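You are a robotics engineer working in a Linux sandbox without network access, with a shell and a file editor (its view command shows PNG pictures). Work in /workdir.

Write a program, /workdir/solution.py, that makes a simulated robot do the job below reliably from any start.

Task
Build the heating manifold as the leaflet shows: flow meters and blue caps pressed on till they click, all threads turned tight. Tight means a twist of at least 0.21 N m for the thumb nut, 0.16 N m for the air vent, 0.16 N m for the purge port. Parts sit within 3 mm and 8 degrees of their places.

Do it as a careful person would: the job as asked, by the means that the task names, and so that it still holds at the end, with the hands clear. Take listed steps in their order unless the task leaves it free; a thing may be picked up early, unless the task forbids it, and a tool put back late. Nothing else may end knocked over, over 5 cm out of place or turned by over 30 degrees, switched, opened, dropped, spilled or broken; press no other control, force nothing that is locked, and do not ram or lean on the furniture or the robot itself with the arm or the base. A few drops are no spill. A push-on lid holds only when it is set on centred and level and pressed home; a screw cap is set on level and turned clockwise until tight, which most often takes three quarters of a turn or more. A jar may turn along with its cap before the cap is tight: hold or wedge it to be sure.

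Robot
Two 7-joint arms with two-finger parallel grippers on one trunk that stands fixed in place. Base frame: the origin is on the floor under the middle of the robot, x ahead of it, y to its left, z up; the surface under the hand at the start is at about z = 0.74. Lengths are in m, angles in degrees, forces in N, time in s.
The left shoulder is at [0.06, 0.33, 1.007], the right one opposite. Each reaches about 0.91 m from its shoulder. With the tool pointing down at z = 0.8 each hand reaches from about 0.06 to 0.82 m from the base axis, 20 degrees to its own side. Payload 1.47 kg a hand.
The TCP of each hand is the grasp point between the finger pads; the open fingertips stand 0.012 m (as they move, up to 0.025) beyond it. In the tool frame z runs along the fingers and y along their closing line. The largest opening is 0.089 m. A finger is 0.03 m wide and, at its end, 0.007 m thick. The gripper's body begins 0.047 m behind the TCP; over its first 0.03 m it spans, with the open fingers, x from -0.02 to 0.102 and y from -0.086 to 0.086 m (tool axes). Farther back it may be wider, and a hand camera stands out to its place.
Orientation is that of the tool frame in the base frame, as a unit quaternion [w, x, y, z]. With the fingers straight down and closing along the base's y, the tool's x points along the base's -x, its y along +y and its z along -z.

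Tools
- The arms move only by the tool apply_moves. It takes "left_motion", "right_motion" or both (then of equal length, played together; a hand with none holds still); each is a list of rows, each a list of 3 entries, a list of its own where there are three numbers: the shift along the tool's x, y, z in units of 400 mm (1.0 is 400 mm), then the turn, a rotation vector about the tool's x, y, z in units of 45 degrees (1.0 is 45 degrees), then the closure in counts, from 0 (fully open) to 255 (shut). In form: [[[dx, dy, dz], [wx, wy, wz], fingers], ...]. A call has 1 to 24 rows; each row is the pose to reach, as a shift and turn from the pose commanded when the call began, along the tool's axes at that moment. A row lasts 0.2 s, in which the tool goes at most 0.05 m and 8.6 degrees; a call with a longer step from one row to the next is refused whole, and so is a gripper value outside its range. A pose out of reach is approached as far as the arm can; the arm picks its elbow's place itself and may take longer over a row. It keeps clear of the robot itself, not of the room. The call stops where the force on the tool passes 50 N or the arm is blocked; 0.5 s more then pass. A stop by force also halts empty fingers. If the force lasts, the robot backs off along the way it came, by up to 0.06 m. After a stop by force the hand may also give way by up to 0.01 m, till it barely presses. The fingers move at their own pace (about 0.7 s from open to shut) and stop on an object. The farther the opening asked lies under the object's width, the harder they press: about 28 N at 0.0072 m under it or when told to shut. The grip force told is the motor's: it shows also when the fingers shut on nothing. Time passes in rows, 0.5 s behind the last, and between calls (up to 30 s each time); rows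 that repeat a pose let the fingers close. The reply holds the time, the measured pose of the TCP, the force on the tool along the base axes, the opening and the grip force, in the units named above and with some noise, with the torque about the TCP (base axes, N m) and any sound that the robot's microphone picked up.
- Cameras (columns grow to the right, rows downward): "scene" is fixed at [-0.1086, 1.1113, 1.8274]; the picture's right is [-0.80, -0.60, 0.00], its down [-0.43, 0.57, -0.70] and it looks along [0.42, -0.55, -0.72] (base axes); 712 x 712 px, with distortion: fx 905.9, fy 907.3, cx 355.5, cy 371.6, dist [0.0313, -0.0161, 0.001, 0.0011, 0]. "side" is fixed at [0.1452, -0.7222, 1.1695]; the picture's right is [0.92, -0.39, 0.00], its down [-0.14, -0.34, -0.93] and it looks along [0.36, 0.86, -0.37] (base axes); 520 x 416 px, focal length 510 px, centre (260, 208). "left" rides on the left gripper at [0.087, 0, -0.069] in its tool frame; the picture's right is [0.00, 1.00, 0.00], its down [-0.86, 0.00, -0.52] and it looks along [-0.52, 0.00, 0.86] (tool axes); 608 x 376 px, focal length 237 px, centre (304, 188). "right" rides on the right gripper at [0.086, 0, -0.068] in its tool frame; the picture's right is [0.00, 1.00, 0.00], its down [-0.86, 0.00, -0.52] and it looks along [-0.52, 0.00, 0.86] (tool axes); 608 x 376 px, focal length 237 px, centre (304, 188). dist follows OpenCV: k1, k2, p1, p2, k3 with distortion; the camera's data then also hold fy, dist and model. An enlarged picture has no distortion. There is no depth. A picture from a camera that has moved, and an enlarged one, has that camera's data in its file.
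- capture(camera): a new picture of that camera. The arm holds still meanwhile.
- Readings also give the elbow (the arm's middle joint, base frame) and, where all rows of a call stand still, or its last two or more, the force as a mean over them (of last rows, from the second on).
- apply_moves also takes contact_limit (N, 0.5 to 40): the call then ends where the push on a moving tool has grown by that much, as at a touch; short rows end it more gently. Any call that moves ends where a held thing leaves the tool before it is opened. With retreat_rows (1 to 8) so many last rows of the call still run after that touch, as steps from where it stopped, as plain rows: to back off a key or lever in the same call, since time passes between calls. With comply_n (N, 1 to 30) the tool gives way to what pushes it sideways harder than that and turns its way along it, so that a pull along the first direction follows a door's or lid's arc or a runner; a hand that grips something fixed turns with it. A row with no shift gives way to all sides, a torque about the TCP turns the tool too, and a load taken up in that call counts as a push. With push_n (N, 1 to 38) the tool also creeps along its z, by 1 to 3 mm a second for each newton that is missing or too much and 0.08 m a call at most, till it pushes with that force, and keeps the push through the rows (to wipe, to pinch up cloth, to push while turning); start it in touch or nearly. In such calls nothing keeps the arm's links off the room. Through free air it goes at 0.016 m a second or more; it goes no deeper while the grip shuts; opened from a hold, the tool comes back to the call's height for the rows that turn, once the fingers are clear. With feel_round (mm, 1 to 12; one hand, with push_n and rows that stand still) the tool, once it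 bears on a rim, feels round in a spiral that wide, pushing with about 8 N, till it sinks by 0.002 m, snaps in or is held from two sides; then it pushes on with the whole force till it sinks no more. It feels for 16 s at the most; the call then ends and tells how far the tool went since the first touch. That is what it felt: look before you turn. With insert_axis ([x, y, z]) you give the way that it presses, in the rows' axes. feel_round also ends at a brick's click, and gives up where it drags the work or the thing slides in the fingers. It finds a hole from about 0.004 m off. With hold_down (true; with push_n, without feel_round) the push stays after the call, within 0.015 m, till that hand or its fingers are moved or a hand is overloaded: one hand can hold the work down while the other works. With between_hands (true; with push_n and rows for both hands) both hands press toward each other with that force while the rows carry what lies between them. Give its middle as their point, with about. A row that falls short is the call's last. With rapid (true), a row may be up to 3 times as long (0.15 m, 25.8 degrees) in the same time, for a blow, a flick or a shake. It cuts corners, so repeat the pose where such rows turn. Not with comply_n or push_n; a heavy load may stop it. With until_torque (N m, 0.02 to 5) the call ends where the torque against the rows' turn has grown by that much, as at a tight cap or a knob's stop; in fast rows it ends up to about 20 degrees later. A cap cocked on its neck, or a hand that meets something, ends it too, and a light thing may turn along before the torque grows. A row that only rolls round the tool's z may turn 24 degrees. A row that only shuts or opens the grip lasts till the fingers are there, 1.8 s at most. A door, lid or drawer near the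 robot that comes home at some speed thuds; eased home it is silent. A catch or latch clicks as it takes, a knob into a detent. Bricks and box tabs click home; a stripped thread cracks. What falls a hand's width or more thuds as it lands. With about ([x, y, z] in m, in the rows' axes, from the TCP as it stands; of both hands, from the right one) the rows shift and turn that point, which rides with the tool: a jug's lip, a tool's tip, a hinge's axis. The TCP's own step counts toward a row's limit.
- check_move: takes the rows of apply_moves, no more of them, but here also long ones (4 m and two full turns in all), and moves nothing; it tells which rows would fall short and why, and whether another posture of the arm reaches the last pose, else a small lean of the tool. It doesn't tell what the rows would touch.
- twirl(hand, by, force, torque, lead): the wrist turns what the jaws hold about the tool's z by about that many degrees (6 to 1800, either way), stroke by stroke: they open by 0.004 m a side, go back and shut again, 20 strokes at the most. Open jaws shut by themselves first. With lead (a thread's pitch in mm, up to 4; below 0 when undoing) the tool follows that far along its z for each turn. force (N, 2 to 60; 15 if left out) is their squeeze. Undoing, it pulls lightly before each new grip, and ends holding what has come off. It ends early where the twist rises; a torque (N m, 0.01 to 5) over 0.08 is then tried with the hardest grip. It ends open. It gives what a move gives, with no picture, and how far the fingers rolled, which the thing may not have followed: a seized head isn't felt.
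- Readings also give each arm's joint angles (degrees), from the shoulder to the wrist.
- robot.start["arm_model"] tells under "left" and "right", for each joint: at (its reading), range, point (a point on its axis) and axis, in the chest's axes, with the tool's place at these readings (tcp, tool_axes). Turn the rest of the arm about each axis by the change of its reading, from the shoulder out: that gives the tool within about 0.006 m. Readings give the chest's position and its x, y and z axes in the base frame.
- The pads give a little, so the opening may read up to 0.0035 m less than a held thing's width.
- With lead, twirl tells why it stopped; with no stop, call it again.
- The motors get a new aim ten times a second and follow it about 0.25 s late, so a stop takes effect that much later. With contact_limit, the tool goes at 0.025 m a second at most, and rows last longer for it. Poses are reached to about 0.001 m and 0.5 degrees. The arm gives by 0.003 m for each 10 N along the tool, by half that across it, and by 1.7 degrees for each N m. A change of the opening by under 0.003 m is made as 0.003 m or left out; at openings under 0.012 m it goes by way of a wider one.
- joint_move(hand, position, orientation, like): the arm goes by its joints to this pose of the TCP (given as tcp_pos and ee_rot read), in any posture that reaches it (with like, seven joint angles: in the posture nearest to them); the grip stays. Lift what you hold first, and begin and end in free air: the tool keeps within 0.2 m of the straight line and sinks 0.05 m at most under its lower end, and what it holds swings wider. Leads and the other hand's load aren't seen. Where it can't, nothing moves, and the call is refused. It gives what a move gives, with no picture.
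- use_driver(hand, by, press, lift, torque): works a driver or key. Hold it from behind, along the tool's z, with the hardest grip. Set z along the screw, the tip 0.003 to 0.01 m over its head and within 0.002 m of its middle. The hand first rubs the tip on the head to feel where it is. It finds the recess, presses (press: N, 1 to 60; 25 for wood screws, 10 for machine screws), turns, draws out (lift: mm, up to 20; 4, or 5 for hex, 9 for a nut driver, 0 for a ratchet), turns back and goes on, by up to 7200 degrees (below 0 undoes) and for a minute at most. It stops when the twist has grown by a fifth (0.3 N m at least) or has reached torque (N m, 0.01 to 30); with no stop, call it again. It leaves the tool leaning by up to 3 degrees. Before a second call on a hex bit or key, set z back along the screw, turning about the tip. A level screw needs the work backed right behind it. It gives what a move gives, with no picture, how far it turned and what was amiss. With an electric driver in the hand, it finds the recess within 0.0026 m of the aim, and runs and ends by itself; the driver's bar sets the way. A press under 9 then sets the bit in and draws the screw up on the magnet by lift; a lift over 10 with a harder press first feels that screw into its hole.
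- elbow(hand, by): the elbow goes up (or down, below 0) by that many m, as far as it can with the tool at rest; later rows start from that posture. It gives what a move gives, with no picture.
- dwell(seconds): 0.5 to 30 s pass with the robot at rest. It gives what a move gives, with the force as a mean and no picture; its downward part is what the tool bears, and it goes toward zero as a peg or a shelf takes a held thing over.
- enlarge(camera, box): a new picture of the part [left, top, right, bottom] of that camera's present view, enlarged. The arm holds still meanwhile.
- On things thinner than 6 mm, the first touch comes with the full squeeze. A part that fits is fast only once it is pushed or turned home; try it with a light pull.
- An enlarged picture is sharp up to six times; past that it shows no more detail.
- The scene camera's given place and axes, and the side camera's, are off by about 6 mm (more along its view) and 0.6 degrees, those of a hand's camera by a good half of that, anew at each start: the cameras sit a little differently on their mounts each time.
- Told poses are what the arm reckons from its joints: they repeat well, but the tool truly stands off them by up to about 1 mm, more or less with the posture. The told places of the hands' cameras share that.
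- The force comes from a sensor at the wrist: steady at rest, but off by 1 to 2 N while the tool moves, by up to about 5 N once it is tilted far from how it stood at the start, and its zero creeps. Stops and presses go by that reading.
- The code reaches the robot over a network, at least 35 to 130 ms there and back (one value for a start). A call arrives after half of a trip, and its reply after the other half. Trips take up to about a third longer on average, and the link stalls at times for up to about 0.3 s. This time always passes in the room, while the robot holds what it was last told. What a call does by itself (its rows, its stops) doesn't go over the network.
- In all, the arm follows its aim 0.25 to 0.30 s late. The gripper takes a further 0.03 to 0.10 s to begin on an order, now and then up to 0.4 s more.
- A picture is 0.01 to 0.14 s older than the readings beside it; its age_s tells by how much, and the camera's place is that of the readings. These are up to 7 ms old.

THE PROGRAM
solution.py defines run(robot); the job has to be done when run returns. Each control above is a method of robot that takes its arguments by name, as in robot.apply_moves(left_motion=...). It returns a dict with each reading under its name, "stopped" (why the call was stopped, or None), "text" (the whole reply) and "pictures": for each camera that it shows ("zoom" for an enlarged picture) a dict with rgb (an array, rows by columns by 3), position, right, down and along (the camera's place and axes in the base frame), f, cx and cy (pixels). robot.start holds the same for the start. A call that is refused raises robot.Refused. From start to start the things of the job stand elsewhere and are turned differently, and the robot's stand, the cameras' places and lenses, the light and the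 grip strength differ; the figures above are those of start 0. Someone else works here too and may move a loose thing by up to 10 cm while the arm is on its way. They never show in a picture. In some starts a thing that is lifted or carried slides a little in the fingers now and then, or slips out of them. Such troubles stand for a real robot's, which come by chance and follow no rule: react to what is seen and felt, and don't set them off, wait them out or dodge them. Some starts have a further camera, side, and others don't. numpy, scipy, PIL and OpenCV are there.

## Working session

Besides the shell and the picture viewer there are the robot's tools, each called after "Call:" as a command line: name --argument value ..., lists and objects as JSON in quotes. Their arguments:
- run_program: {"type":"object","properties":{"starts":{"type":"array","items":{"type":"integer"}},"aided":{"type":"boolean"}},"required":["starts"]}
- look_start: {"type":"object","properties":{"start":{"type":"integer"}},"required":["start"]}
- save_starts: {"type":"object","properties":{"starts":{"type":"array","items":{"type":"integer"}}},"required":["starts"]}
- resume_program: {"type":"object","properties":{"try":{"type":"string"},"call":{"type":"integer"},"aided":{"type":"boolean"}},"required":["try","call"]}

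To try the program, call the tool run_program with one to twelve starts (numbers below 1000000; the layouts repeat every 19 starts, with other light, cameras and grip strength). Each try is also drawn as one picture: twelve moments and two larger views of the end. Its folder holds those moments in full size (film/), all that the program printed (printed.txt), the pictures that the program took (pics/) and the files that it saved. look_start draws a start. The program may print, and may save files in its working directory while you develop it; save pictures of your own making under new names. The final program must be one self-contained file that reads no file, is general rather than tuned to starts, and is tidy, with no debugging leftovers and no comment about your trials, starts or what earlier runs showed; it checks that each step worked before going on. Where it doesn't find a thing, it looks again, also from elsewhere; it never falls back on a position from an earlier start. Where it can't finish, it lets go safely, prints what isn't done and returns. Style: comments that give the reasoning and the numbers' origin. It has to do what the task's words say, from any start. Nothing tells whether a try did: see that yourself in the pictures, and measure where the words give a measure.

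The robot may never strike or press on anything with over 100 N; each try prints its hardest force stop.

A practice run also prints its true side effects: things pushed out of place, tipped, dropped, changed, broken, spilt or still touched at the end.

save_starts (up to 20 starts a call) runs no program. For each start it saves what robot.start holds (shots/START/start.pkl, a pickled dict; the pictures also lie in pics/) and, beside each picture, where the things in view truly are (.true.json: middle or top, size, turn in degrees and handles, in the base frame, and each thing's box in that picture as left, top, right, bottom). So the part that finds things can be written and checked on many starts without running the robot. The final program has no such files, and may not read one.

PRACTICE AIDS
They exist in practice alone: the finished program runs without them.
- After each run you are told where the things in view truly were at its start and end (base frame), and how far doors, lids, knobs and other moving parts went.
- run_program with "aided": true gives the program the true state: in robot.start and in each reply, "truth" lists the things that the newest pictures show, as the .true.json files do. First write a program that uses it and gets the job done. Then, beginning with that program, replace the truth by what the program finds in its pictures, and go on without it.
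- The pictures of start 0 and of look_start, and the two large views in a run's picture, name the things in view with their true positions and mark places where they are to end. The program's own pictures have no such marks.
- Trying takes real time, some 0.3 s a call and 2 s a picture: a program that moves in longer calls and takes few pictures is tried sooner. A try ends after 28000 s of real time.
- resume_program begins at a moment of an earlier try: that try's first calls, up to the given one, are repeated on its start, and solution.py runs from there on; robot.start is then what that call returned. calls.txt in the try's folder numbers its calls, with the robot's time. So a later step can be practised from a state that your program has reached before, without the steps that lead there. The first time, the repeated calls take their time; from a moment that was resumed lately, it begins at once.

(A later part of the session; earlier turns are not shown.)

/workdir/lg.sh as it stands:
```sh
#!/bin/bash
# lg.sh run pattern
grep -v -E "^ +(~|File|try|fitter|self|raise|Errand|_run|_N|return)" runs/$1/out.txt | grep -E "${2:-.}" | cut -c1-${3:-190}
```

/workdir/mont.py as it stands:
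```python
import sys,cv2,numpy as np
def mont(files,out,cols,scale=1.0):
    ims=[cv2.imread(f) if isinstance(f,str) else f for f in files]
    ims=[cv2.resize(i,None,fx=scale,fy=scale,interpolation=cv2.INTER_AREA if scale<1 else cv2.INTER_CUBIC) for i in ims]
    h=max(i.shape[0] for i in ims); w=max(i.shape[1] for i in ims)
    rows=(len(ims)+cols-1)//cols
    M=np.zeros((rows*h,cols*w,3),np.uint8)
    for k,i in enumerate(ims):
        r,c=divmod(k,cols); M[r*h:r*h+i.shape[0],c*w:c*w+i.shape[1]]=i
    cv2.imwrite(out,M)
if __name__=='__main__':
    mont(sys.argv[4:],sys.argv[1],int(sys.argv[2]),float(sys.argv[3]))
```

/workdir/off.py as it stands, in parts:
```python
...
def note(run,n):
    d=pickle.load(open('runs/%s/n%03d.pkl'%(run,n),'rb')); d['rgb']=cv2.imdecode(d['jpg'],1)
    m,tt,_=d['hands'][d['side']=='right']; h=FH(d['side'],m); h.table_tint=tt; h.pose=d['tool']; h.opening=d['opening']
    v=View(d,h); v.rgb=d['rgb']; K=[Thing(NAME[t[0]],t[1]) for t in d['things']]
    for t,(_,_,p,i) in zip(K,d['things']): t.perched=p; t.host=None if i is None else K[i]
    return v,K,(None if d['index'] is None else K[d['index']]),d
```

```bash
cd /workdir && ./lg.sh 033_start28 . 200 | head -50; echo; ./lg.sh 033_start42 'plan|DROP|TROUBLE|found|gone|examine|restored|look|rests|still' 200 | head -70
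```

```text
46 survey  n001 n010
46 found  24 0.45
46 plan bar left [560.3 479.6  24. ] 4.58 back plate [497.1 270.9] [0, 0] 32.40
52 look bar n011 0.46 (0.67 0.46) [-0.3 -0.2  0. ] TRUE [ 1.1 -1.1  0. ] tilt 0/0
57 hold bar n012 0.79 -0.61 -1.00 -0.6:0.59 -0.7:0.58 -0.6:0.57 0.9:0.50 TRUE [ 0.4 -0.5  0.5] tilt 0/0
58 DROP supply bar 10 16 [431.  302.   71.1]
61 TROUBLE  the supply bar slipped out of the left hand
86 review  n013 n020
86 gone  (back plate [539.4 271.3  37. ]) (clamp strap [393.5 337.2   5.1])
86 found plate [539.2 272.6  37. ] 0.00 0.34
86 found bar [462.8 326.6  24.2] 94.67 0.34
86 found strap [387.6 334.1   5.1] 0.00 0.63
95 examine strap n021 n022 [387.3 334.7   5. ] (0.66 0 -1 False) (0.66 0 36 False) (0.60 1 14 True) (0.60 1 17 True) TRUE [0.5 0.5 0.2] tilt 0/0
95 TROUBLE  there is no way to get at the supply bar
123 review  n023 n030
123 gone 
123 TROUBLE  there is no way to get at the supply bar
149 review  n031 n038
149 gone  (supply bar [462.8 326.6  24.2])
149 found bar [462.7 327.   24.7] 94.53 0.35
149 TROUBLE  there is no way to get at the supply bar
178 review  n039 n046
178 gone  (supply bar [462.7 327.   24.7])
178 found bar [463.4 326.8  23.9] 95.12 0.34
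178 TROUBLE  there is no way to get at the supply bar
206 review  n047 n054
206 gone  (supply bar [463.4 326.8  23.9])
206 found bar [463.1 326.8  23.8] 94.64 0.34
206 TROUBLE  there is no way to get at the supply bar
233 review  n055 n062
233 gone  (supply bar [463.1 326.8  23.8])
233 found bar [463.1 326.8  23.9] 94.74 0.34
233 TROUBLE  there is no way to get at the supply bar
261 review  n063 n070
261 gone 
261 TROUBLE  there is no way to get at the supply bar
288 review  n071 n078
288 gone  (supply bar [463.1 326.8  23.9])
288 found bar [463.  326.6  24.6] 93.92 0.35
288 TROUBLE  there is no way to get at the supply bar
317 review  n079 n086
317 gone  (supply bar [463.  326.6  24.6])
317 found bar [463.3 326.4  24.3] 94.46 0.35
317 TROUBLE  there is no way to get at the supply bar
346 review  n087 n094
346 gone 
346 TROUBLE  there is no way to get at the supply bar
372 review  n095 n102
372 gone  (supply bar [463.3 326.4  24.3])
372 found bar [463.1 326.5  24.2] 94.71 0.34

47 found  24 0.42
47 plan bar left [491.8 414.6  24. ] 4.45 back plate [472.6 194.6] [0, 0] 32.40
53 look bar n011 0.47 (0.71 0.56) [0.5 0.1 0. ] TRUE [ 1.2 -0.2  0. ] tilt 0/0
79 plan bar left [558.5 -42.6  24. ] 4.57 back plate [557.1 194.5] [0, 0] 32.40
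82 look bar n016 0.50 (0.71 0.55) [-1.7 -0.6  0. ] TRUE [ 1.9 -0.4  0. ] tilt 0/0
106 plan strap left [360.1 286.4   5. ] 4.59 back plate [515.6 317. ] [0, 0] 20
109 look strap n021 0.71 (0.86 1.00) [ 1.   0.3 -0. ] TRUE [-0.3 -0.   0. ] tilt 0/0
115 DROP clamp strap 10 14 [456.9 317.2  94.4]
118 TROUBLE  the clamp strap slipped out of the left hand
144 gone 
144 restored strap [515.6 317.   53.4] 1
144 plan strap left [515.6 317.   53.4] 12.80 back plate [515.6 317. ] [0, 0] 20
150 look strap n031 0.15 (0.26 0.95) [ 0.2 -2.5 -0. ]
152 TROUBLE  the clamp strap is not where it was
179 gone 
179 found strap [419.2 326.9  39.8] 111.10 0.31
187 examine strap n040 n041 [419.2 326.9  39.8] (0.14 101 -109 True) (0.12 96 61 True) (0.12 84 -119 True) (0.08 41 -149 True) TRUE [-0.1  0.6  1.9] tilt 79/111
187 restored strap [419.2 326.9  39.8] 1
187 plan strap left [419.2 326.9  39.8] 6.75 None [330. 360.] [1, -19] 10
193 look strap n042 0.21 (0.28 0.97) [ 2.  -0.3 -0.6] TRUE [-1.3  0.3  1.2] tilt 79/105
210 rests strap n045 0.00 True [ -2.7   2.  -13.4] TRUE [ 3.6 12.8  6.6] tilt 90/0
216 examine strap n046 n047 [336.5 351.8  10. ] (0.34 90 -46 False) (0.34 90 134 False) (0.30 92 -46 True) (0.30 88 134 True) TRUE [ 0.5 -0.2  0. ] tilt 90/90
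216 plan strap left [396.5  79.5   5.1] 12.99 back plate [515.6 317. ] [0, 0] 20
220 look strap n048 0.73 (0.86 1.00) [-1.7 -0.6 -0. ] TRUE [-0.1 -0.2  0. ] tilt 0/0
254 plan strap left [336.5 351.8  10. ] 9.52 None [330. 360.] [-15, -10] 10
257 look strap n053 0.51 (0.66 1.00) [ 0.2 -0.1  0. ] TRUE [ 0.4 -0.  -0.1] tilt 90/90
273 rests strap n056 0.01 True [  2.1  -3.1 -13.4] TRUE [-0.2  9.5  3.8] tilt 90/0
279 examine strap n057 n058 [314.3 348.4  10. ] (0.32 90 89 False) (0.32 90 -91 False) (0.28 91 89 True) (0.28 89 -91 True) TRUE [16.7  0.4  0.1] tilt 90/90
279 plan strap left [314.3 348.4  10. ] 12.51 None [330. 310.] [0, 0] 10
282 look strap n059 0.55 (0.73 1.00) [0.5 0.2 0. ] TRUE [16.3  0.4 -0.1] tilt 90/90
298 rests strap n062 0.09 True [  2.8  -6.  -14. ] TRUE [14.3  5.7 -0.9] tilt 90/0
304 examine strap n063 n064 [347.4 301.1  10. ] (0.34 90 -88 False) (0.34 90 92 False) (0.32 94 -88 True) (0.32 86 92 True) TRUE [-0.4  0.1  0. ] tilt 90/90
304 plan strap left [347.4 301.1  10. ] 15.44 None [330. 310.] [0, 0] 10
307 look strap n065 0.67 (0.83 1.00) [-0.2 -0.4 -0. ] TRUE [-0.2 -0.3  0. ] tilt 90/90
323 rests strap n068 0.12 True [ -0.3  -4.6 -14. ] TRUE [ 0.3  6.  -0.5] tilt 90/0
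329 examine strap n069 n070 [330.4 302.5  10. ] (0.37 90 90 False) (0.37 90 -90 False) (0.34 94 -90 True) (0.34 86 90 True) TRUE [-0.4  0.5 -0. ] tilt 90/90
329 plan strap left [330.4 302.5  10. ] 18.44 None [330. 310.] [0, 0] 10
332 look strap n071 0.68 (0.83 1.00) [-0.2 -0.2  0. ] TRUE [-0.2  0.3 -0. ] tilt 90/90
348 rests strap n074 0.13 True [ -0.4  -4.9 -14. ] TRUE [ 0.3  5.8 -0.8] tilt 90/0
354 examine strap n075 n076 [330.  302.4  10. ] (0.39 90 91 False) (0.39 90 -89 False) (0.35 94 -89 True) (0.35 86 91 True) TRUE [0.  0.4 0. ] tilt 90/90
354 plan strap left [330.  302.4  10. ] 21.72 None [330. 260.] [0, 0] 10
357 look strap n077 0.68 (0.82 1.00) [-0.4 -0.3  0. ] TRUE [ 0.4  0.1 -0. ] tilt 90/90
362 DROP clamp strap 11 16 [328.2 267.6  47.4]
365 TROUBLE  the clamp strap slipped out of the left hand
392 gone 
392 found strap [328.  270.    7.1] 1.39 0.44
399 examine strap n087 n088 [327.5 270.8   5. ] (0.48 0 -23 False) (0.44 1 54 True) (0.44 2 55 True) (0.44 2 55 True) TRUE [-0.1 -0.6  0.1] tilt 0/0
399 plan strap left [327.5 270.8   5. ] 4.50 back plate [515.1  71.9] [0, 0] 20
405 look strap n089 0.74 (0.88 1.00) [-0.7  0.3  0. ] TRUE [0.2 0.  0.1] tilt 0/0
410 DROP clamp strap 7 27 [286.7 263.6  30.1]
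413 TROUBLE  the clamp strap slipped out of the left hand
441 gone 
441 restored strap [330.  260.   19.1] 1
441 plan strap left [330.  260.   19.1] 22.33 back plate [515.1  71.9] [0, 0] 20
447 look strap n099 0.00 (0.00 0.79) [-2.8 -0.2  0. ] TRUE [ -8.1   4.3 -17.2] tilt 0/40
449 TROUBLE  the clamp strap is not where it was
477 gone 
477 restored strap [330.  260.   19.1] 2
477 plan strap left [330.  260.   19.1] 22.90 back plate [515.1  71.9] [0, 0] 20
483 look strap n108 0.02 (0.06 0.80) [-0.3 -1.8  0. ] TRUE [ 10.9  -4.7 -16.9] tilt 0/40
485 TROUBLE  the clamp strap is not where it was
511 gone 
511 TROUBLE  no clamp strap is in sight
538 gone 
538 TROUBLE  no clamp strap is in sight
565 gone 
565 TROUBLE  no clamp strap is in sight
594 gone 
594 found strap [806.7 -59.6  49.7] 26.72 0.31
602 examine strap n141 n142 [791.4 -46.8   4.7] (0.55 48 85 True) (0.55 132 -95 True) (0.51 74 83 True) (0.51 106 -97 True)
```

View /workdir/runs/033_start28/film.png

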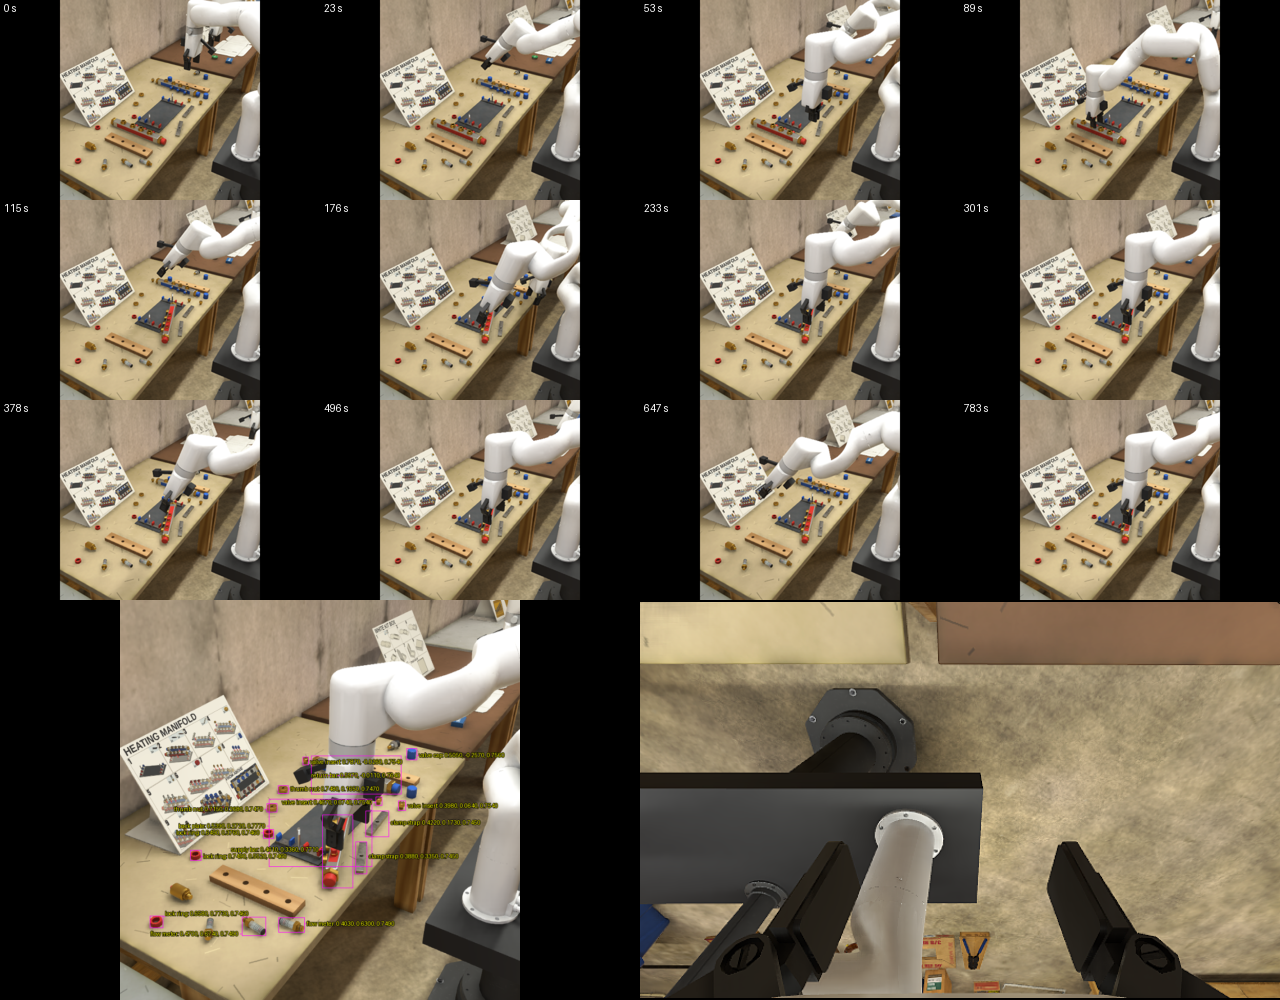

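```bash
cd /workdir && ./lg.sh 033_start43 'DROP|TROUBLE|NOT HOME|restored|examine|SHORT|stopped|still' 170 | head -90
```

```text
58 TROUBLE  the supply bar slipped out of the left hand
94 DROP supply bar 12 26 [331.  359.1  50.3]
97 TROUBLE  the supply bar slipped out of the left hand
132 examine ring n030 n031 [449.7 417.6   6.1] (0.52 0 174 False) (0.51 0 157 False) (0.49 5 -11 True) (0.49 175 169 True) TRUE [0.3 0.6 0.1] tilt 0/0
145   SHORT left [575.8 510.   65.7] 6.50 2.01 [ -5.8  26.2 -14.1 109.5   9.2  45.7 -27. ]
163 examine bar n036 n037 [586.1 497.5  41.3] (0.44 7 174 True) (0.43 7 175 True) (0.43 7 175 True) (0.43 7 175 True) TRUE [ 1.3  0.6 -0.9] tilt 7/7
168 TROUBLE  the supply bar is not where it was
203 examine ring n047 n048 [457.3 432.3   6.1] (0.76 0 66 False) (0.76 0 -40 False) (0.69 178 -25 True) (0.69 2 155 True) TRUE [-0.3  0.3  0.1] tilt 0/0
211 examine nut n049 n050 [697.6 345.6   7. ] (0.64 0 -71 False) (0.64 0 -79 False) (0.60 1 -129 True) (0.60 1 -103 True) TRUE [ 0.4 -0.4  0. ] tilt 0/0
219 examine vent n051 n052 [701.1 264.6  14.9] (0.53 90 -106 False) (0.53 90 -106 False) (0.52 90 -106 True) (0.48 91 -106 True)
219 restored bar [586.1 497.5  41.3] 1
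228 DROP supply bar 10 16 [376.4 482.4  57.4]
229   stopped apply_moves stopped in row 8 (left hand): the held thing left the tool; the commanded pose is now the measured one
231 TROUBLE  the supply bar slipped out of the left hand
349 DROP clamp strap 17 31 [390.5 394.7  32.1]
352 TROUBLE  the clamp strap slipped out of the left hand
387 examine strap n087 n088 [373.9 388.2   5. ] (0.66 0 22 False) (0.66 0 25 False) (0.60 1 79 True) (0.60 1 84 True) TRUE [0.4 1.  0.2] tilt 0/0
395 TROUBLE  the clamp strap is not where it was
431 examine strap n098 n099 [335.  452.7   5. ] (0.62 0 161 False) (0.62 0 137 False) (0.58 7 97 True) (0.57 7 96 True) TRUE [ 0.1 -0.3  0. ] tilt 0/0
441 TROUBLE  the clamp strap slipped out of the left hand
477 examine strap n109 n110 [334.7 453.5   5. ] (0.64 0 105 False) (0.64 0 104 False) (0.58 5 100 True) (0.58 5 101 True) TRUE [-0.3 -0.7  0.1] tilt 0/0
515 DROP clamp strap 5 27 [310.1 172.1  30.2]
518 TROUBLE  the clamp strap slipped out of the left hand
554 examine strap n126 n127 [316.  160.9   5. ] (0.70 0 -75 False) (0.70 0 40 False) (0.63 1 -32 True) (0.63 1 -34 True) TRUE [0.6 0.8 0. ] tilt 0/0
566   stopped apply_moves stopped in row 15 (left hand): the held thing left the tool; the commanded pose is now the measured one
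568 TROUBLE  the clamp strap slipped out of the left hand
604 examine strap n138 n139 [282.9 242.6   5. ] (0.57 0 -24 False) (0.57 0 -95 False) (0.52 0 -96 True) (0.51 1 -97 True) TRUE [0.9 0.8 0. ] tilt 0/0
725 DROP flow meter 5 23 [479.4 543.3  37.9]
728 TROUBLE  the flow meter slipped out of the left hand
766 examine meter n166 n167 [457.7 526.8   9.6] (0.69 94 -152 False) (0.68 94 -152 False) (0.64 95 -152 True) (0.64 95 -153 True)
833 TROUBLE  the flow meter slipped out of the left hand
866 examine meter n185 n186 [389.6 669.5   9.6] (0.67 94 32 False) (0.67 94 32 False) (0.65 94 32 True) (0.65 94 32 True) TRUE [ 0.6  0.1 -0.4] tilt 94/94
1078   stopped apply_moves stopped in row 20 (left hand): the held thing left the tool; the commanded pose is now the measured one
1080 TROUBLE  the lock ring slipped out of the left hand
1116 examine ring n225 n226 [368.7 431.    6.1] (0.75 0 -125 False) (0.75 0 127 False) (0.69 178 46 True) (0.69 2 -134 True) TRUE [0.3 0.2 0.1] tilt 180/0
1188   stopped apply_moves stopped in row 8 (right hand): the held thing left the tool; the commanded pose is now the measured one
1190 TROUBLE  the valve insert slipped out of the right hand
1219 restored insert [464.1 -89.2  19.3] 1
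1228 TROUBLE  the valve insert is not where it was
1266 examine insert n254 n255 [241.3 704.7   9.3] (0.03 90 95 False)
1266 restored insert [241.3 704.7   9.3] 1
1278   stopped apply_moves stopped in row 7 (right hand): the held thing left the tool; the commanded pose is now the measured one
1280 TROUBLE  the valve insert slipped out of the right hand
1316 examine insert n266 n267 [ 383.8 -216.1   11.6] (0.68 143 -81 True) (0.68 142 -80 True) (0.67 143 -81 True) (0.67 142 -80 True) TRUE [ 1.1  0.5 -0.4] tilt 142/143
1316 restored insert [241.3 704.7   9.3] 1
1344 examine insert n272 n273 [477.9  63.5   9.3] (0.65 90 -141 False) (0.65 90 -141 False) (0.62 90 -141 True) (0.61 91 -141 True) TRUE [ 1.2  0.1 -0.7] tilt 90/90
1392 DROP valve insert 3 7 [456.6  86.6  41.3]
1395 TROUBLE  the valve insert slipped out of the right hand
1432 examine insert n292 n293 [431.3  61.1   7.4] (0.63 91 -135 True) (0.63 92 -135 True) (0.62 90 -135 False) (0.57 74 -132 False) TRUE [ 1.6  1.  -2.6] tilt 90/91
1438 examine insert n294 n295 [ 452.7 -104.7   31.4] (0.66 0 -10 True) (0.66 1 -15 True) (0.49 162 -167 True) (0.49 161 173 True) TRUE [ 1.   1.  -0.6] tilt 0/0
1468 examine insert n298 n299 [481.3 209.6   9.3] (0.66 90 -104 False) (0.62 92 -104 True) (0.62 92 -105 True) (0.51 74 -97 False) TRUE [-0.5 -0.2  0.3] tilt 90/90
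1496 DROP valve insert 3 30 [519.6  76.6  30.2]
1499 TROUBLE  the valve insert slipped out of the left hand
1527 restored insert [241.3 704.7   9.3] 1
```

```bash
cd /workdir && ./lg.sh 033_start1 . 190 | grep -v -E "review|line|down" | head -90
```

```text
45 survey  n001 n010
45 found  23 0.43
72 gone 
100 gone 
100 found insert [595.8 100.9  14. ] 0.00 0.64
108 examine insert n027 n028 [595.4 100.9  14. ] (0.72 0 73 False) (0.72 0 36 False) (0.66 0 105 True) (0.66 1 64 True) TRUE [-0.3 -0.2 -0.1] tilt 0/0
108 plan bar left [465.2 404.8  24. ] 4.39 back plate [361.5 173.8] [0, 0] 32.40
114 look bar n029 0.50 (0.71 0.51) [-0.6  0.1 -0. ] TRUE [1.4 0.4 0. ] tilt 0/0
119 hold bar n030 0.81 0.30 -1.00 0.3:0.55 0.2:0.55 0.5:0.55 0.4:0.54 TRUE [ 1.3 -0.   0.2] tilt 0/0
123 hold bar n031 0.77 -0.19 -1.00 -0.2:0.37 -0.3:0.37 -0.1:0.36 6.2:0.20 TRUE [-0.2 -0.4  0.5] tilt 0/0
125   stopped apply_moves stopped in row 10 (left hand): the force on the tool passed its limit at 50 N (the readings are from after the stop); the commanded pose is now the me
128 TROUBLE  the back plate is not where it was
154 gone  (back plate [404.2 170.6  37.2]) (return bar [407.5 -59.4  24. ]) (clamp strap [244.7 326.8   5.1]) (clamp strap [254.1 144.8   5.1])
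154 found plate [364.6  88.   37. ] 0.00 0.42
154 found bar [411.3 -78.6  24. ] 0.00 0.39
154 found bar [359.5 255.   41.2] 41.68 0.37
154 found strap [239.6 329.1   5.1] 0.00 0.63
162 examine strap n040 n041 [239.2 329.4   5. ] (0.57 0 -93 False) (0.57 0 -97 False) (0.53 9 -8 True) (0.52 9 -9 True) TRUE [-0.4  0.   0.1] tilt 0/0
162 found strap [239.2 141.2   5.1] 0.00 0.60
169 examine strap n042 n043 [238.7 141.5   5. ] (0.63 0 -92 False) (0.62 0 -92 False) (0.58 2 -163 True) (0.58 2 -166 True) TRUE [-0.3  0.5  0.1] tilt 0/0
169 plan bar left [411.3 -78.6  24. ] 10.58 None [580. 560.] [-15, -15] 32.40
176 look bar n044 0.23 (0.50 0.16) [-0.   0.5 -0. ] TRUE [ 0.8  0.5 -0.2] tilt 0/0
178 TROUBLE  the return bar is not where it was
205 gone  (supply bar [359.5 255.   41.2])
205 found bar [359.4 254.7  40. ] 41.77 0.36
205 found bar [411.5 -78.6  26.2] 0.94 0.29
205 plan bar left [411.5 -78.6  26.2] 11.21 None [580. 560.] [45, 45] 32.40
212 look bar n053 0.39 (0.60 0.55) [-0.2  0.4 -0.8] TRUE [-0.5  0.3  1.7] tilt 0/1
217 hold bar n054 0.76 0.85 -1.00 0.8:0.53 0.6:0.52 1.3:0.52 1.7:0.50 TRUE [-1.1  0.3  0.7] tilt 1/1
217 DROP return bar 9 26 [457.9 102.6  95.2]
220 TROUBLE  the return bar slipped out of the left hand
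249 gone  (thumb nut [567.1 181.6   7.1])
249 found bar [448.9  93.8  29.2] 1.33 0.43
249 found nut [562.2 211.    7.1] 0.00 0.69
257 examine nut n063 n064 [561.7 211.1   7.1] (0.76 0 25 False) (0.76 0 27 False) (0.69 1 18 True) (0.68 1 37 True) TRUE [0.1 0.3 0.1] tilt 0/0
257 plan bar left [448.9  93.8  29.2] 8.39 None [580. 560.] [-46, -45] 32.40
263 look bar n065 0.13 (0.31 0.17) [-49.  -16.5  -2.2]
265 TROUBLE  the return bar is not where it was
294 gone  (supply bar [359.4 254.7  40. ])
294 found bar [357.8 258.5  41.5] 42.57 0.34
294 found bar [448.4  93.8  29.6] 1.21 0.31
294 plan bar left [448.4  93.8  29.6] 7.03 None [580. 560.] [-16, -15] 32.40
300 look bar n074 0.31 (0.72 0.15) [-0.3  0.2 -1.8] TRUE [ 0.8  0.  -0.1] tilt 1/2
305 hold bar n075 0.49 12.15 -1.00 12.1:0.17 15.4:0.15 19.5:0.11 23.9:0.11 TRUE [ 1.7  0.1 -0.2] tilt 1/2
310 TROUBLE  the return bar has slid too far in the fingers
339 gone 
339 plan bar left [448.1  94.   27.8] 7.01 None [580. 610.] [-16, -15] 32.40
344 look bar n084 0.30 (0.64 0.15) [-0.2  0.8 -0. ] TRUE [ 1.  -0.1 -0.1] tilt 1/2
349 hold bar n085 0.49 15.26 -1.00 15.3:0.15 20.3:0.11 26.0:0.10 22.7:0.09 TRUE [ 0.9 -0.   0.3] tilt 2/2
354 TROUBLE  the return bar has slid too far in the fingers
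383 gone  (supply bar [357.8 258.5  41.5])
383 found bar [357.8 260.1  41.7] 42.71 0.35
383 plan bar left [448.   94.8  27.8] 9.73 None [580. 560.] [16, 15] 32.40
390 look bar n094 0.52 (0.73 0.76) [ 0.6  1.1 -0. ] TRUE [-1.  -1.1 -0.1] tilt 1/2
395 hold bar n095 0.80 0.57 -1.00 0.6:0.54 0.5:0.54 0.7:0.54 0.4:0.53 TRUE [-1.4 -0.4  0. ] tilt 2/2
399 hold bar n096 0.81 0.55 -1.00 0.5:0.62 0.6:0.62 0.7:0.62 0.5:0.60 TRUE [-0.9  0.  -0.3] tilt 1/0
404 bear bar 4.2/0.0 3.3/-0.0 1.4/-0.2 | 0.27 [-0.3 -0.5 -0.4] [ 0.2 -0.2 -2. ] 
407 rests bar n097 0.58 False [ 0.8  0.1 -0. ] TRUE [-0.9 -0.7 -0.2] tilt 0/0
407 plan bar left [357.8 260.1  41.7] 5.39 back plate [324.1  75.6] [6, 0] 32.40
410 look bar n098 0.34 (0.48 0.51) [-1.2  0.6 -1.5] TRUE [ 0.7 -0.1  0.5] tilt 43/44
415 TROUBLE  the supply bar is not between the fingers, which shut to 24 mm
443 gone 
443 restored bar [356.7 260.7  40.2] 1
443 plan bar left [356.7 260.7  40.2] 7.41 back plate [324.1  75.6] [-6, 0] 32.40
449 look bar n107 0.10 (0.23 0.42) [-0.1  0.5 -0.4] TRUE [-1.2  2.3 -1.6] tilt 68/49
451 TROUBLE  the supply bar is not where it was
478 gone 
478 restored bar [356.7 260.7  40.2] 2
478 plan bar left [356.7 260.7  40.2] 9.44 back plate [324.1  75.6] [6, 0] 32.40
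484 look bar n116 0.22 (0.42 0.46) [ 0.6  0.  -1.1] TRUE [ 0.9 -0.5  0.3] tilt 68/61
489 TROUBLE  the supply bar is not between the fingers, which shut to 20 mm
515 gone 
515 found bar [360.1 260.7  31.1] 88.78 0.39
515 TROUBLE  there is no way to get at the supply bar
543 gone 
543 TROUBLE  there is no way to get at the supply bar
570 gone 
573 end, cpu 304.98
```

```bash
cd /workdir && for r in runs/026_* runs/027_* runs/029_* runs/033_*; do [ -f $r/out.txt ] && echo "$r plans $(grep -c ' plan ' $r/out.txt) slipped $(grep -c 'TROUBLE.*slipped' $r/out.txt) injected $(grep -c ' DROP ' $r/out.txt) midcarry $(grep -c 'left the tool' $r/out.txt) notwhere $(grep -c 'TROUBLE.*not where' $r/out.txt) slides $(grep ' hold ' $r/out.txt | awk '$6>1.8' | wc -l)"; done; ./lg.sh 033_start43 . 170 | grep -v -E "review|line|down" | sed -n 3,50p
```

```text
runs/026_start0 plans 31 slipped 0 injected 0 midcarry 0 notwhere 0 slides 0
runs/026_start1 plans 20 slipped 0 injected 0 midcarry 0 notwhere 2 slides 0
runs/026_start21 plans 32 slipped 0 injected 0 midcarry 0 notwhere 0 slides 0
runs/026_start28 plans 33 slipped 2 injected 0 midcarry 1 notwhere 3 slides 0
runs/026_start29 plans 29 slipped 0 injected 0 midcarry 0 notwhere 0 slides 0
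runs/026_start3 plans 29 slipped 0 injected 0 midcarry 0 notwhere 0 slides 0
runs/026_start31 plans 34 slipped 2 injected 0 midcarry 1 notwhere 0 slides 0
runs/026_start32 plans 28 slipped 0 injected 0 midcarry 0 notwhere 1 slides 0
runs/026_start37 plans 37 slipped 1 injected 0 midcarry 1 notwhere 0 slides 0
runs/026_start7 plans 17 slipped 1 injected 0 midcarry 1 notwhere 0 slides 0
runs/027_start1 plans 17 slipped 0 injected 0 midcarry 0 notwhere 1 slides 0
runs/027_start28 plans 14 slipped 1 injected 0 midcarry 1 notwhere 1 slides 1
runs/027_start7 plans 30 slipped 2 injected 0 midcarry 0 notwhere 0 slides 1
runs/029_start1 plans 4 slipped 1 injected 1 midcarry 0 notwhere 2 slides 1
runs/029_start40 plans 40 slipped 9 injected 7 midcarry 2 notwhere 0 slides 6
runs/029_start42 plans 10 slipped 1 injected 1 midcarry 0 notwhere 4 slides 0
runs/029_start43 plans 0 slipped 0 injected 0 midcarry 0 notwhere 0 slides 0
runs/033_start1 plans 10 slipped 1 injected 1 midcarry 0 notwhere 4 slides 2
runs/033_start28 plans 1 slipped 1 injected 1 midcarry 0 notwhere 0 slides 0
runs/033_start42 plans 14 slipped 3 injected 3 midcarry 0 notwhere 3 slides 1
runs/033_start43 plans 44 slipped 14 injected 7 midcarry 5 notwhere 3 slides 2
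46 plan bar left [503.7 480.   24. ] 4.88 back plate [431.7 243.1] [0, 0] 32.40
52 look bar n011 0.48 (0.71 0.58) [-0.2  0.1 -0. ] TRUE [-1.6 -0.6  0. ] tilt 0/0
58 TROUBLE  the supply bar slipped out of the left hand
83 gone 
83 found bar [502.5 477.8  24. ] 0.00 0.48
83 plan bar left [502.5 477.8  24. ] 8.88 back plate [431.7 243.1] [0, 0] 32.40
89 look bar n020 0.49 (0.73 0.59) [-0.2  0.6 -0. ] TRUE [-1.4 -0.2  0. ] tilt 0/0
94 hold bar n021 0.78 -0.09 -1.00 -0.1:0.57 -0.0:0.57 -0.2:0.56 0.1:0.55 TRUE [-1.4 -0.5  0.1] tilt 0/0
94 DROP supply bar 12 26 [331.  359.1  50.3]
97 TROUBLE  the supply bar slipped out of the left hand
122 gone  (lock ring [443.4 425.2   6.1])
122 found bar [339.4 365.5  22.4] 2.36 0.28
122 found ring [450.8 417.2   6.1] 0.00 0.58
132 examine ring n030 n031 [449.7 417.6   6.1] (0.52 0 174 False) (0.51 0 157 False) (0.49 5 -11 True) (0.49 175 169 True) TRUE [0.3 0.6 0.1] tilt 0/0
132 plan bar left [339.4 365.5  22.4] 6.00 None [580. 510.] [-1, 0] 32.40
138 look bar n032 0.48 (0.75 0.58) [-0.1  2.   0.1] TRUE [ 0.5 -0.3 -0.3] tilt 1/1
143 hold bar n033 0.74 0.32 -1.00 0.3:0.53 -0.5:0.53 -0.3:0.52 0.6:0.50 TRUE [ 1.2 -0.  -0.2] tilt 0/1
145   SHORT left [575.8 510.   65.7] 6.50 2.01 [ -5.8  26.2 -14.1 109.5   9.2  45.7 -27. ]
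147 hold bar n034 0.49 1.18 -1.00 1.2:0.19 1.5:0.18 3.1:0.16 4.9:0.16 TRUE [ 4.  -0.1  2.8] tilt 8/1
153 bear bar 19.5/0.0 19.5/3.6 19.5/2.2 19.5/4.6 19.5/5.6 | 19.51 [  4.3  12.2 -19.5] [-0.9  0.5 -5.6] 
156 rests bar n035 0.13 False [-52.1  -8.7  -0. ]
163 examine bar n036 n037 [586.1 497.5  41.3] (0.44 7 174 True) (0.43 7 175 True) (0.43 7 175 True) (0.43 7 175 True) TRUE [ 1.3  0.6 -0.9] tilt 7/7
163 plan bar left [586.1 497.5  41.3] 7.13 None [480. 510.] [7, 0] 32.40
166 look bar n038 0.23 (0.39 0.62) [-0.1 -0.5  0.3] TRUE [ 1.5 -0.7 -0.3] tilt 7/7
168 TROUBLE  the supply bar is not where it was
193 gone  (back plate [474.  242.2  37. ]) (thumb nut [621.9 362.1   7. ]) (air vent [609.9 295.3  14.9]) (lock ring [449.7 417.6   6.1])
193 found plate [624.5 403.9  37. ] 0.00 0.44
193 found ring [457.3 431.7   6.1] 0.00 0.64
203 examine ring n047 n048 [457.3 432.3   6.1] (0.76 0 66 False) (0.76 0 -40 False) (0.69 178 -25 True) (0.69 2 155 True) TRUE [-0.3  0.3  0.1] tilt 0/0
203 found nut [697.9 345.3   7.1] 0.00 0.59
211 examine nut n049 n050 [697.6 345.6   7. ] (0.64 0 -71 False) (0.64 0 -79 False) (0.60 1 -129 True) (0.60 1 -103 True) TRUE [ 0.4 -0.4  0. ] tilt 0/0
211 found vent [701.1 265.   14.9] 90.00 0.50
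219 examine vent n051 n052 [701.1 264.6  14.9] (0.53 90 -106 False) (0.53 90 -106 False) (0.52 90 -106 True) (0.48 91 -106 True)
219 restored bar [586.1 497.5  41.3] 1
219 plan bar left [586.1 497.5  41.3] 7.61 None [380. 510.] [-23, -30] 32.40
223 look bar n053 0.23 (0.48 0.66) [-52.2   4.   -7.5]
228 hold bar n054 0.21 43.41 -1.00 43.4:0.00 43.9:0.00 -1.5:0.00 -1.4:0.00
228 DROP supply bar 10 16 [376.4 482.4  57.4]
229   stopped apply_moves stopped in row 8 (left hand): the held thing left the tool; the commanded pose is now the measured one
231 TROUBLE  the supply bar slipped out of the left hand
258 gone 
258 found bar [502.1 477.5  27.8] 1.24 0.38
258 plan bar left [502.1 477.5  27.8] 4.12 None [380. 510.] [1, 0] 32.40
264 look bar n063 0.43 (0.69 0.60) [-0.8 -0.1 -0.6] TRUE [ 1.3 -0.4  0.1] tilt 1/2
269 hold bar n064 0.74 0.01 -1.00 0.0:0.50 0.2:0.50 0.6:0.49 1.2:0.47 TRUE [ 1.  -0.5  0.1] tilt 1/2
272 hold bar n065 0.72 0.00 -1.00 0.0:0.51 0.7:0.50 0.2:0.49 1.3:0.48 TRUE [ 1.6 -0.4 -0.1] tilt 1/0
277 bear bar 3.8/0.0 2.0/-0.1 0.6/-0.2 | 0.31 [ 0.4 -0.1 -0.3] [ 0.1  0.3 -1.5] 
280 rests bar n066 0.51 False [ 0.5  0.4 -0. ] TRUE [ 0.5 -0.2  0. ] tilt 0/0
```

```bash
cd /workdir && ./lg.sh 033_start43 . 170 | grep -v -E "review|line|down|hold|bear" | awk '$1>1170' | head -70
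```

```text
1176 inspect insert n234 0.80 0.1:0.68/0.87 1.6:0.68/0.87 3.0:0.65/0.83 9.6:0.25/0.43 [-0.3  0.2] TRUE [-0.1 -0.7 -0.3] tilt 0/0
1176 plan insert right [ 401.  -184.2   14. ] 4.00 wooden block [464.1 -89.2] [0, 0] 18.80
1182 look insert n235 0.73 (0.85 1.00) [-0.5  0.4 -0. ] TRUE [ 0.3  0.4 -0. ] tilt 0/0
1188   stopped apply_moves stopped in row 8 (right hand): the held thing left the tool; the commanded pose is now the measured one
1190 TROUBLE  the valve insert slipped out of the right hand
1219 group plate 0.45 [-0.  -0.8  0.8]
1219 gone 
1219 restored insert [464.1 -89.2  19.3] 1
1219 plan insert left [464.1 -89.2  19.3] 4.00 return bar [675.2 406.7] [0, 0] 18.80
1226 look insert n245 0.01 (0.03 0.94) [-1.9  0.6 -0. ] TRUE [  5.9  17.4 -12.8] tilt 0/0
1228 TROUBLE  the valve insert is not where it was
1256 group plate 0.48 [ 1.  -1.2  0.8]
1256 gone 
1256 found insert [241.3 704.7   9.3] 90.00 0.29
1266 examine insert n254 n255 [241.3 704.7   9.3] (0.03 90 95 False)
1266 restored insert [241.3 704.7   9.3] 1
1266 plan insert right [ 357.9 -254.8   14. ] 4.00 wooden block [404.1 -89.4] [0, 0] 18.80
1272 look insert n256 0.70 (0.82 1.00) [-0.7  0.9 -0. ] TRUE [ 0.8  0.3 -0. ] tilt 0/0
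1278   stopped apply_moves stopped in row 7 (right hand): the held thing left the tool; the commanded pose is now the measured one
1280 TROUBLE  the valve insert slipped out of the right hand
1308 group plate 0.47 [ 0.4 -0.7  0.8]
1308 gone  (valve insert [241.3 704.7   9.3])
1308 found insert [ 384.5 -216.4   14.3] 143.79 0.68
1316 examine insert n266 n267 [ 383.8 -216.1   11.6] (0.68 143 -81 True) (0.68 142 -80 True) (0.67 143 -81 True) (0.67 142 -80 True) TRUE [ 1.1  0.5 -0.4] tilt 142/143
1316 restored insert [241.3 704.7   9.3] 1
1316 plan insert right [ 383.8 -216.1   11.6] 6.59 None [489.9  69.9] [35, -15] 18.80
1321 look insert n268 0.68 (0.89 1.00) [ 0.  -0.1  0.2] TRUE [ 0.3  1.2 -0. ] tilt 142/142
1337 rests insert n271 0.74 True [-1.4  3.8 -0.4] TRUE [ 0.3  0.1 -0.8] tilt 90/90
1344 examine insert n272 n273 [477.9  63.5   9.3] (0.65 90 -141 False) (0.65 90 -141 False) (0.62 90 -141 True) (0.61 91 -141 True) TRUE [ 1.2  0.1 -0.7] tilt 90/90
1344 plan insert right [477.9  63.5   9.3] 7.00 None [489.9 169.9] [0, 0] 18.80
1349 look insert n274 0.72 (0.86 1.00) [ 0.5  0.4 -0. ] TRUE [ 0.6  0.3 -0.7] tilt 90/90
1365 rests insert n277 0.73 False [-1.8  2.7 -0. ] TRUE [ 0.8  0.4 -0.7] tilt 90/90
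1365 plan insert right [478.2 162.7   9.3] 10.00 None [439.9  69.9] [0, 0] 18.80
1368 look insert n278 0.72 (0.86 1.00) [-0.  -0.1 -0. ] TRUE [ 0.9  0.3 -0.7] tilt 90/90
1384 rests insert n281 0.72 False [ 0.1  0.5 -0. ] TRUE [0.9 0.3 0.3] tilt 90/90
1384 plan insert right [430.1  60.5   9.3] 13.00 None [489.9 119.9] [0, 0] 18.80
1387 look insert n282 0.73 (0.87 1.00) [ 0.1 -0.2 -0. ] TRUE [1.  0.1 0.3] tilt 90/90
1392 DROP valve insert 3 7 [456.6  86.6  41.3]
1395 TROUBLE  the valve insert slipped out of the right hand
1423 group plate 0.45 [ 0.2 -0.6  0.8]
1423 gone  (valve insert [241.3 704.7   9.3])
1423 found insert [431.1  60.8   9.3] 90.00 0.59
1432 examine insert n292 n293 [431.3  61.1   7.4] (0.63 91 -135 True) (0.63 92 -135 True) (0.62 90 -135 False) (0.57 74 -132 False) TRUE [ 1.6  1.  -2.6] tilt 90/91
1432 found insert [ 454.1 -107.4   31.3] 56.25 0.41
1438 examine insert n294 n295 [ 452.7 -104.7   31.4] (0.66 0 -10 True) (0.66 1 -15 True) (0.49 162 -167 True) (0.49 161 173 True) TRUE [ 1.   1.  -0.6] tilt 0/0
1438 plan insert left [431.3  61.1   7.4] 1.41 None [470.1 200.1] [0, 0] 28.09
1445 look insert n296 0.55 (0.79 1.00) [0.3 1.1 0.6] TRUE [ 1.1 -0.8 -2. ] tilt 90/90
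1461 rests insert n297 0.39 False [ 4.5 -0.1 -0.1] TRUE [-3.4  0.8  0.3] tilt 90/90
1468 examine insert n298 n299 [481.3 209.6   9.3] (0.66 90 -104 False) (0.62 92 -104 True) (0.62 92 -105 True) (0.51 74 -97 False) TRUE [-0.5 -0.2  0.3] tilt 90/90
1468 plan insert left [ 452.7 -104.7   31.4] 4.09 None [530.  60.] [0, 0] 18.80
1472 look insert n300 0.66 (0.85 1.00) [1.2 0.1 0.1] TRUE [ 0.5 -0.  -0.5] tilt 0/0
1488 rests insert n303 0.73 False [ 0.6 -0.1 -0. ] TRUE [ 0.3 -0.3  0. ] tilt 0/0
1488 plan insert left [530.6  59.9  14. ] 7.00 return bar [675.2 406.7] [0, 0] 18.80
1491 look insert n304 0.72 (0.85 1.00) [-0.1 -0.1 -0. ] TRUE [ 0.3 -0.4 -0. ] tilt 0/0
1496 DROP valve insert 3 30 [519.6  76.6  30.2]
1499 TROUBLE  the valve insert slipped out of the left hand
1527 group plate 0.43 [ 0.3 -1.2  0.8]
1527 gone 
1527 restored insert [241.3 704.7   9.3] 1
1527 plan insert right [481.3 209.6   9.3] 7.19 None [439.9  69.9] [0, 0] 18.80
1531 look insert n314 0.71 (0.86 1.00) [-0.8  0.6 -0. ] TRUE [-0.1  0.5  0.3] tilt 90/90
1547 rests insert n317 0.74 False [-0.5 -0.1 -0. ] TRUE [0.5 0.3 0.3] tilt 90/90
1547 plan insert right [429.5  59.9   9.3] 10.00 None [489.9 169.9] [0, 0] 18.80
1550 look insert n318 0.73 (0.87 1.00) [ 0.1  0.  -0. ] TRUE [0.4 0.2 0.3] tilt 90/90
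1566 rests insert n321 0.74 False [ 0.2  0.7 -0. ] TRUE [0.8 0.4 0.3] tilt 90/90
1570 end, cpu 555.03
```

```bash
cd /workdir && cat off.py sv.py && cat > t44.py <<'EOF'
from off import *
import t23
d=pickle.load(open('runs/033_start43/n273.pkl','rb'))
v,K=note('033_start43',273)[:2]
EOF
sed -n 1,40p t41.py
```

```text
# offline helpers
import pickle,glob,json,os,time,sys
os.system('python3 build.py lib')
from lib import *
from mont import mont
np.set_printoptions(precision=2,suppress=True,linewidth=200)
class FH:
    def __init__(s,side,mount): s.side=side; s.mount=mount; s.table_tint=None
def survey(k,cal=True):
    L=pickle.load(open(glob.glob('runs/01[89]_start%d'%k)[0]+'/log.pkl','rb')); H={}; V=[]
    for l in L:
        h=H.setdefault(l['side'],FH(l['side'],l['mount'])); h.pose=l['tool']; h.opening=l['opening']; v=View(l,h); v.tag=l['tag']; v.rgb=l['rgb']; V.append(v)
    if cal:
        C=pickle.load(open('cal.pkl','rb'))
        for s in H: H[s].mount=C[k,s]
    return H,V
NAME={k.name:k for k in KINDS}
def true_thing(t):
    k=NAME[t['name']]; c=np.array(t['centre'])*1000-TABLE; y=t['yaw']
    if k is PLATE: return Thing(k,shift(c[0],c[1],0)@turn(z=y+90))
    if k in(SUPPLY,RETURN): return Thing(k,shift(*c)@turn(z=y)@shift(10,7.5 if k is SUPPLY else -7.5,-6)@turn(z=90))
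    if t['tilt']>45: return Thing(k,shift(c[0],c[1],0)@turn(z=y)@[r for r in k.rests if lies(r)][0])
    return Thing(k,shift(*c)@turn(z=y)@shift(*-k.middle))
def truth(k):
    T={}
    for f in glob.glob('shots/%d/pics/*.true.json'%(k%19)):
        for t in json.load(open(f))['things']: T[(t['name'],tuple(t['centre']))]=t
    return [true_thing(t) for t in T.values()]
def overlay(v,things,others=None,s=1,col=(0,255,0),im=None):
    if im is None: im=cv2.resize(np.ascontiguousarray(v.rgb[:,:,::-1]),None,fx=s,fy=s,interpolation=cv2.INTER_CUBIC)
    for u in (v.project(np.reshape(v.outline(things,v.fingers if others is None else others)[0],(-1,3)))[0]+.5)*s-.5: cv2.circle(im,(int(u[0]*16),int(u[1]*16)),8,col,-1,cv2.LINE_AA,4)
    return im
def settint(H,V):
    for h in H.values():
        h.table_tint=table_tint([v for v in V if v.hand is h and v.tag=='survey'])
def note(run,n):
    d=pickle.load(open('runs/%s/n%03d.pkl'%(run,n),'rb')); d['rgb']=cv2.imdecode(d['jpg'],1)
    m,tt,_=d['hands'][d['side']=='right']; h=FH(d['side'],m); h.table_tint=tt; h.pose=d['tool']; h.opening=d['opening']
    v=View(d,h); v.rgb=d['rgb']; K=[Thing(NAME[t[0]],t[1]) for t in d['things']]
    for t,(_,_,p,i) in zip(K,d['things']): t.perched=p; t.host=None if i is None else K[i]
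    return v,K,(None if d['index'] is None else K[d['index']]),d
# sv.py run n n n [run n n]  -> v/a.png  (negative n: no overlay)
from off import *
ims=[]
for a in sys.argv[1:]:
    if '_' in a: run=a; continue
    v,K,t,d=note(run,abs(int(a))); im=overlay(v,K if int(a)>0 else [])
    cv2.putText(im,'%s %s %s'%(run,a,d['tag']),(4,14),0,.45,(255,0,255),1); ims.append(im)
c=2 if len(ims)<7 else 3
ims+=[ims[0]*0]*(-len(ims)%c)
cv2.imwrite('v/a.png',np.vstack([np.hstack(ims[i:i+c]) for i in range(0,len(ims),c)]))
from t23 import *
import lib
def case(run,n0,kind,step,drop=lambda k:False):
    V=[note(run,n)[0] for n in range(n0,n0+8)]; _,K,_,d=note(run,n0); K=[k for k in K if not drop(k)]
    t0=time.time(); lib.REJ[:]=[]; F=find([kind],V,K,d['area'],[])
    print([(f.middle,round(f.dbg,2),round(angle_between(f.axis,UP)),f.perched) for f in F],[(f.middle,round(f.dbg,2)) for f in lib.REJ[:3]],'%.1fs'%(time.time()-t0))
    print('  true',{(tuple(x['centre']),x['tilt']) for n in range(n0,n0+8) for x in note(run,n)[3]['truth'] if x['name']==kind.name})
    B=mk(K)
    for k in K:
        if k.host and k.host.kind is not BLOCK: k.step=True
    t0=time.time()
    try:
        t,m=B.choose(step,B.all(step.host)[0]); print('  ',t.kind.name,t.middle,m.cost,m.width,m.take.tool[:3,2],m.give.tool[:3,2:].T,m.stop[:3,3],time.time()-t0)
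    except Trouble as e: print(e,time.time()-t0)
    return V,F
if __name__=='__main__':
    V,F=case('029_start42',23,STRAP,STEPS[2]); a=overlay(V[0],F)
    V,F=case('029_start1',26,SUPPLY,STEPS[0],lambda k:k.kind is NUT and k.middle[1]>280); b=overlay(V[0],F)
    case('027_start28',82,METER,STEPS[7])
    cv2.imwrite('v/a.png',np.hstack([a,b]))
```

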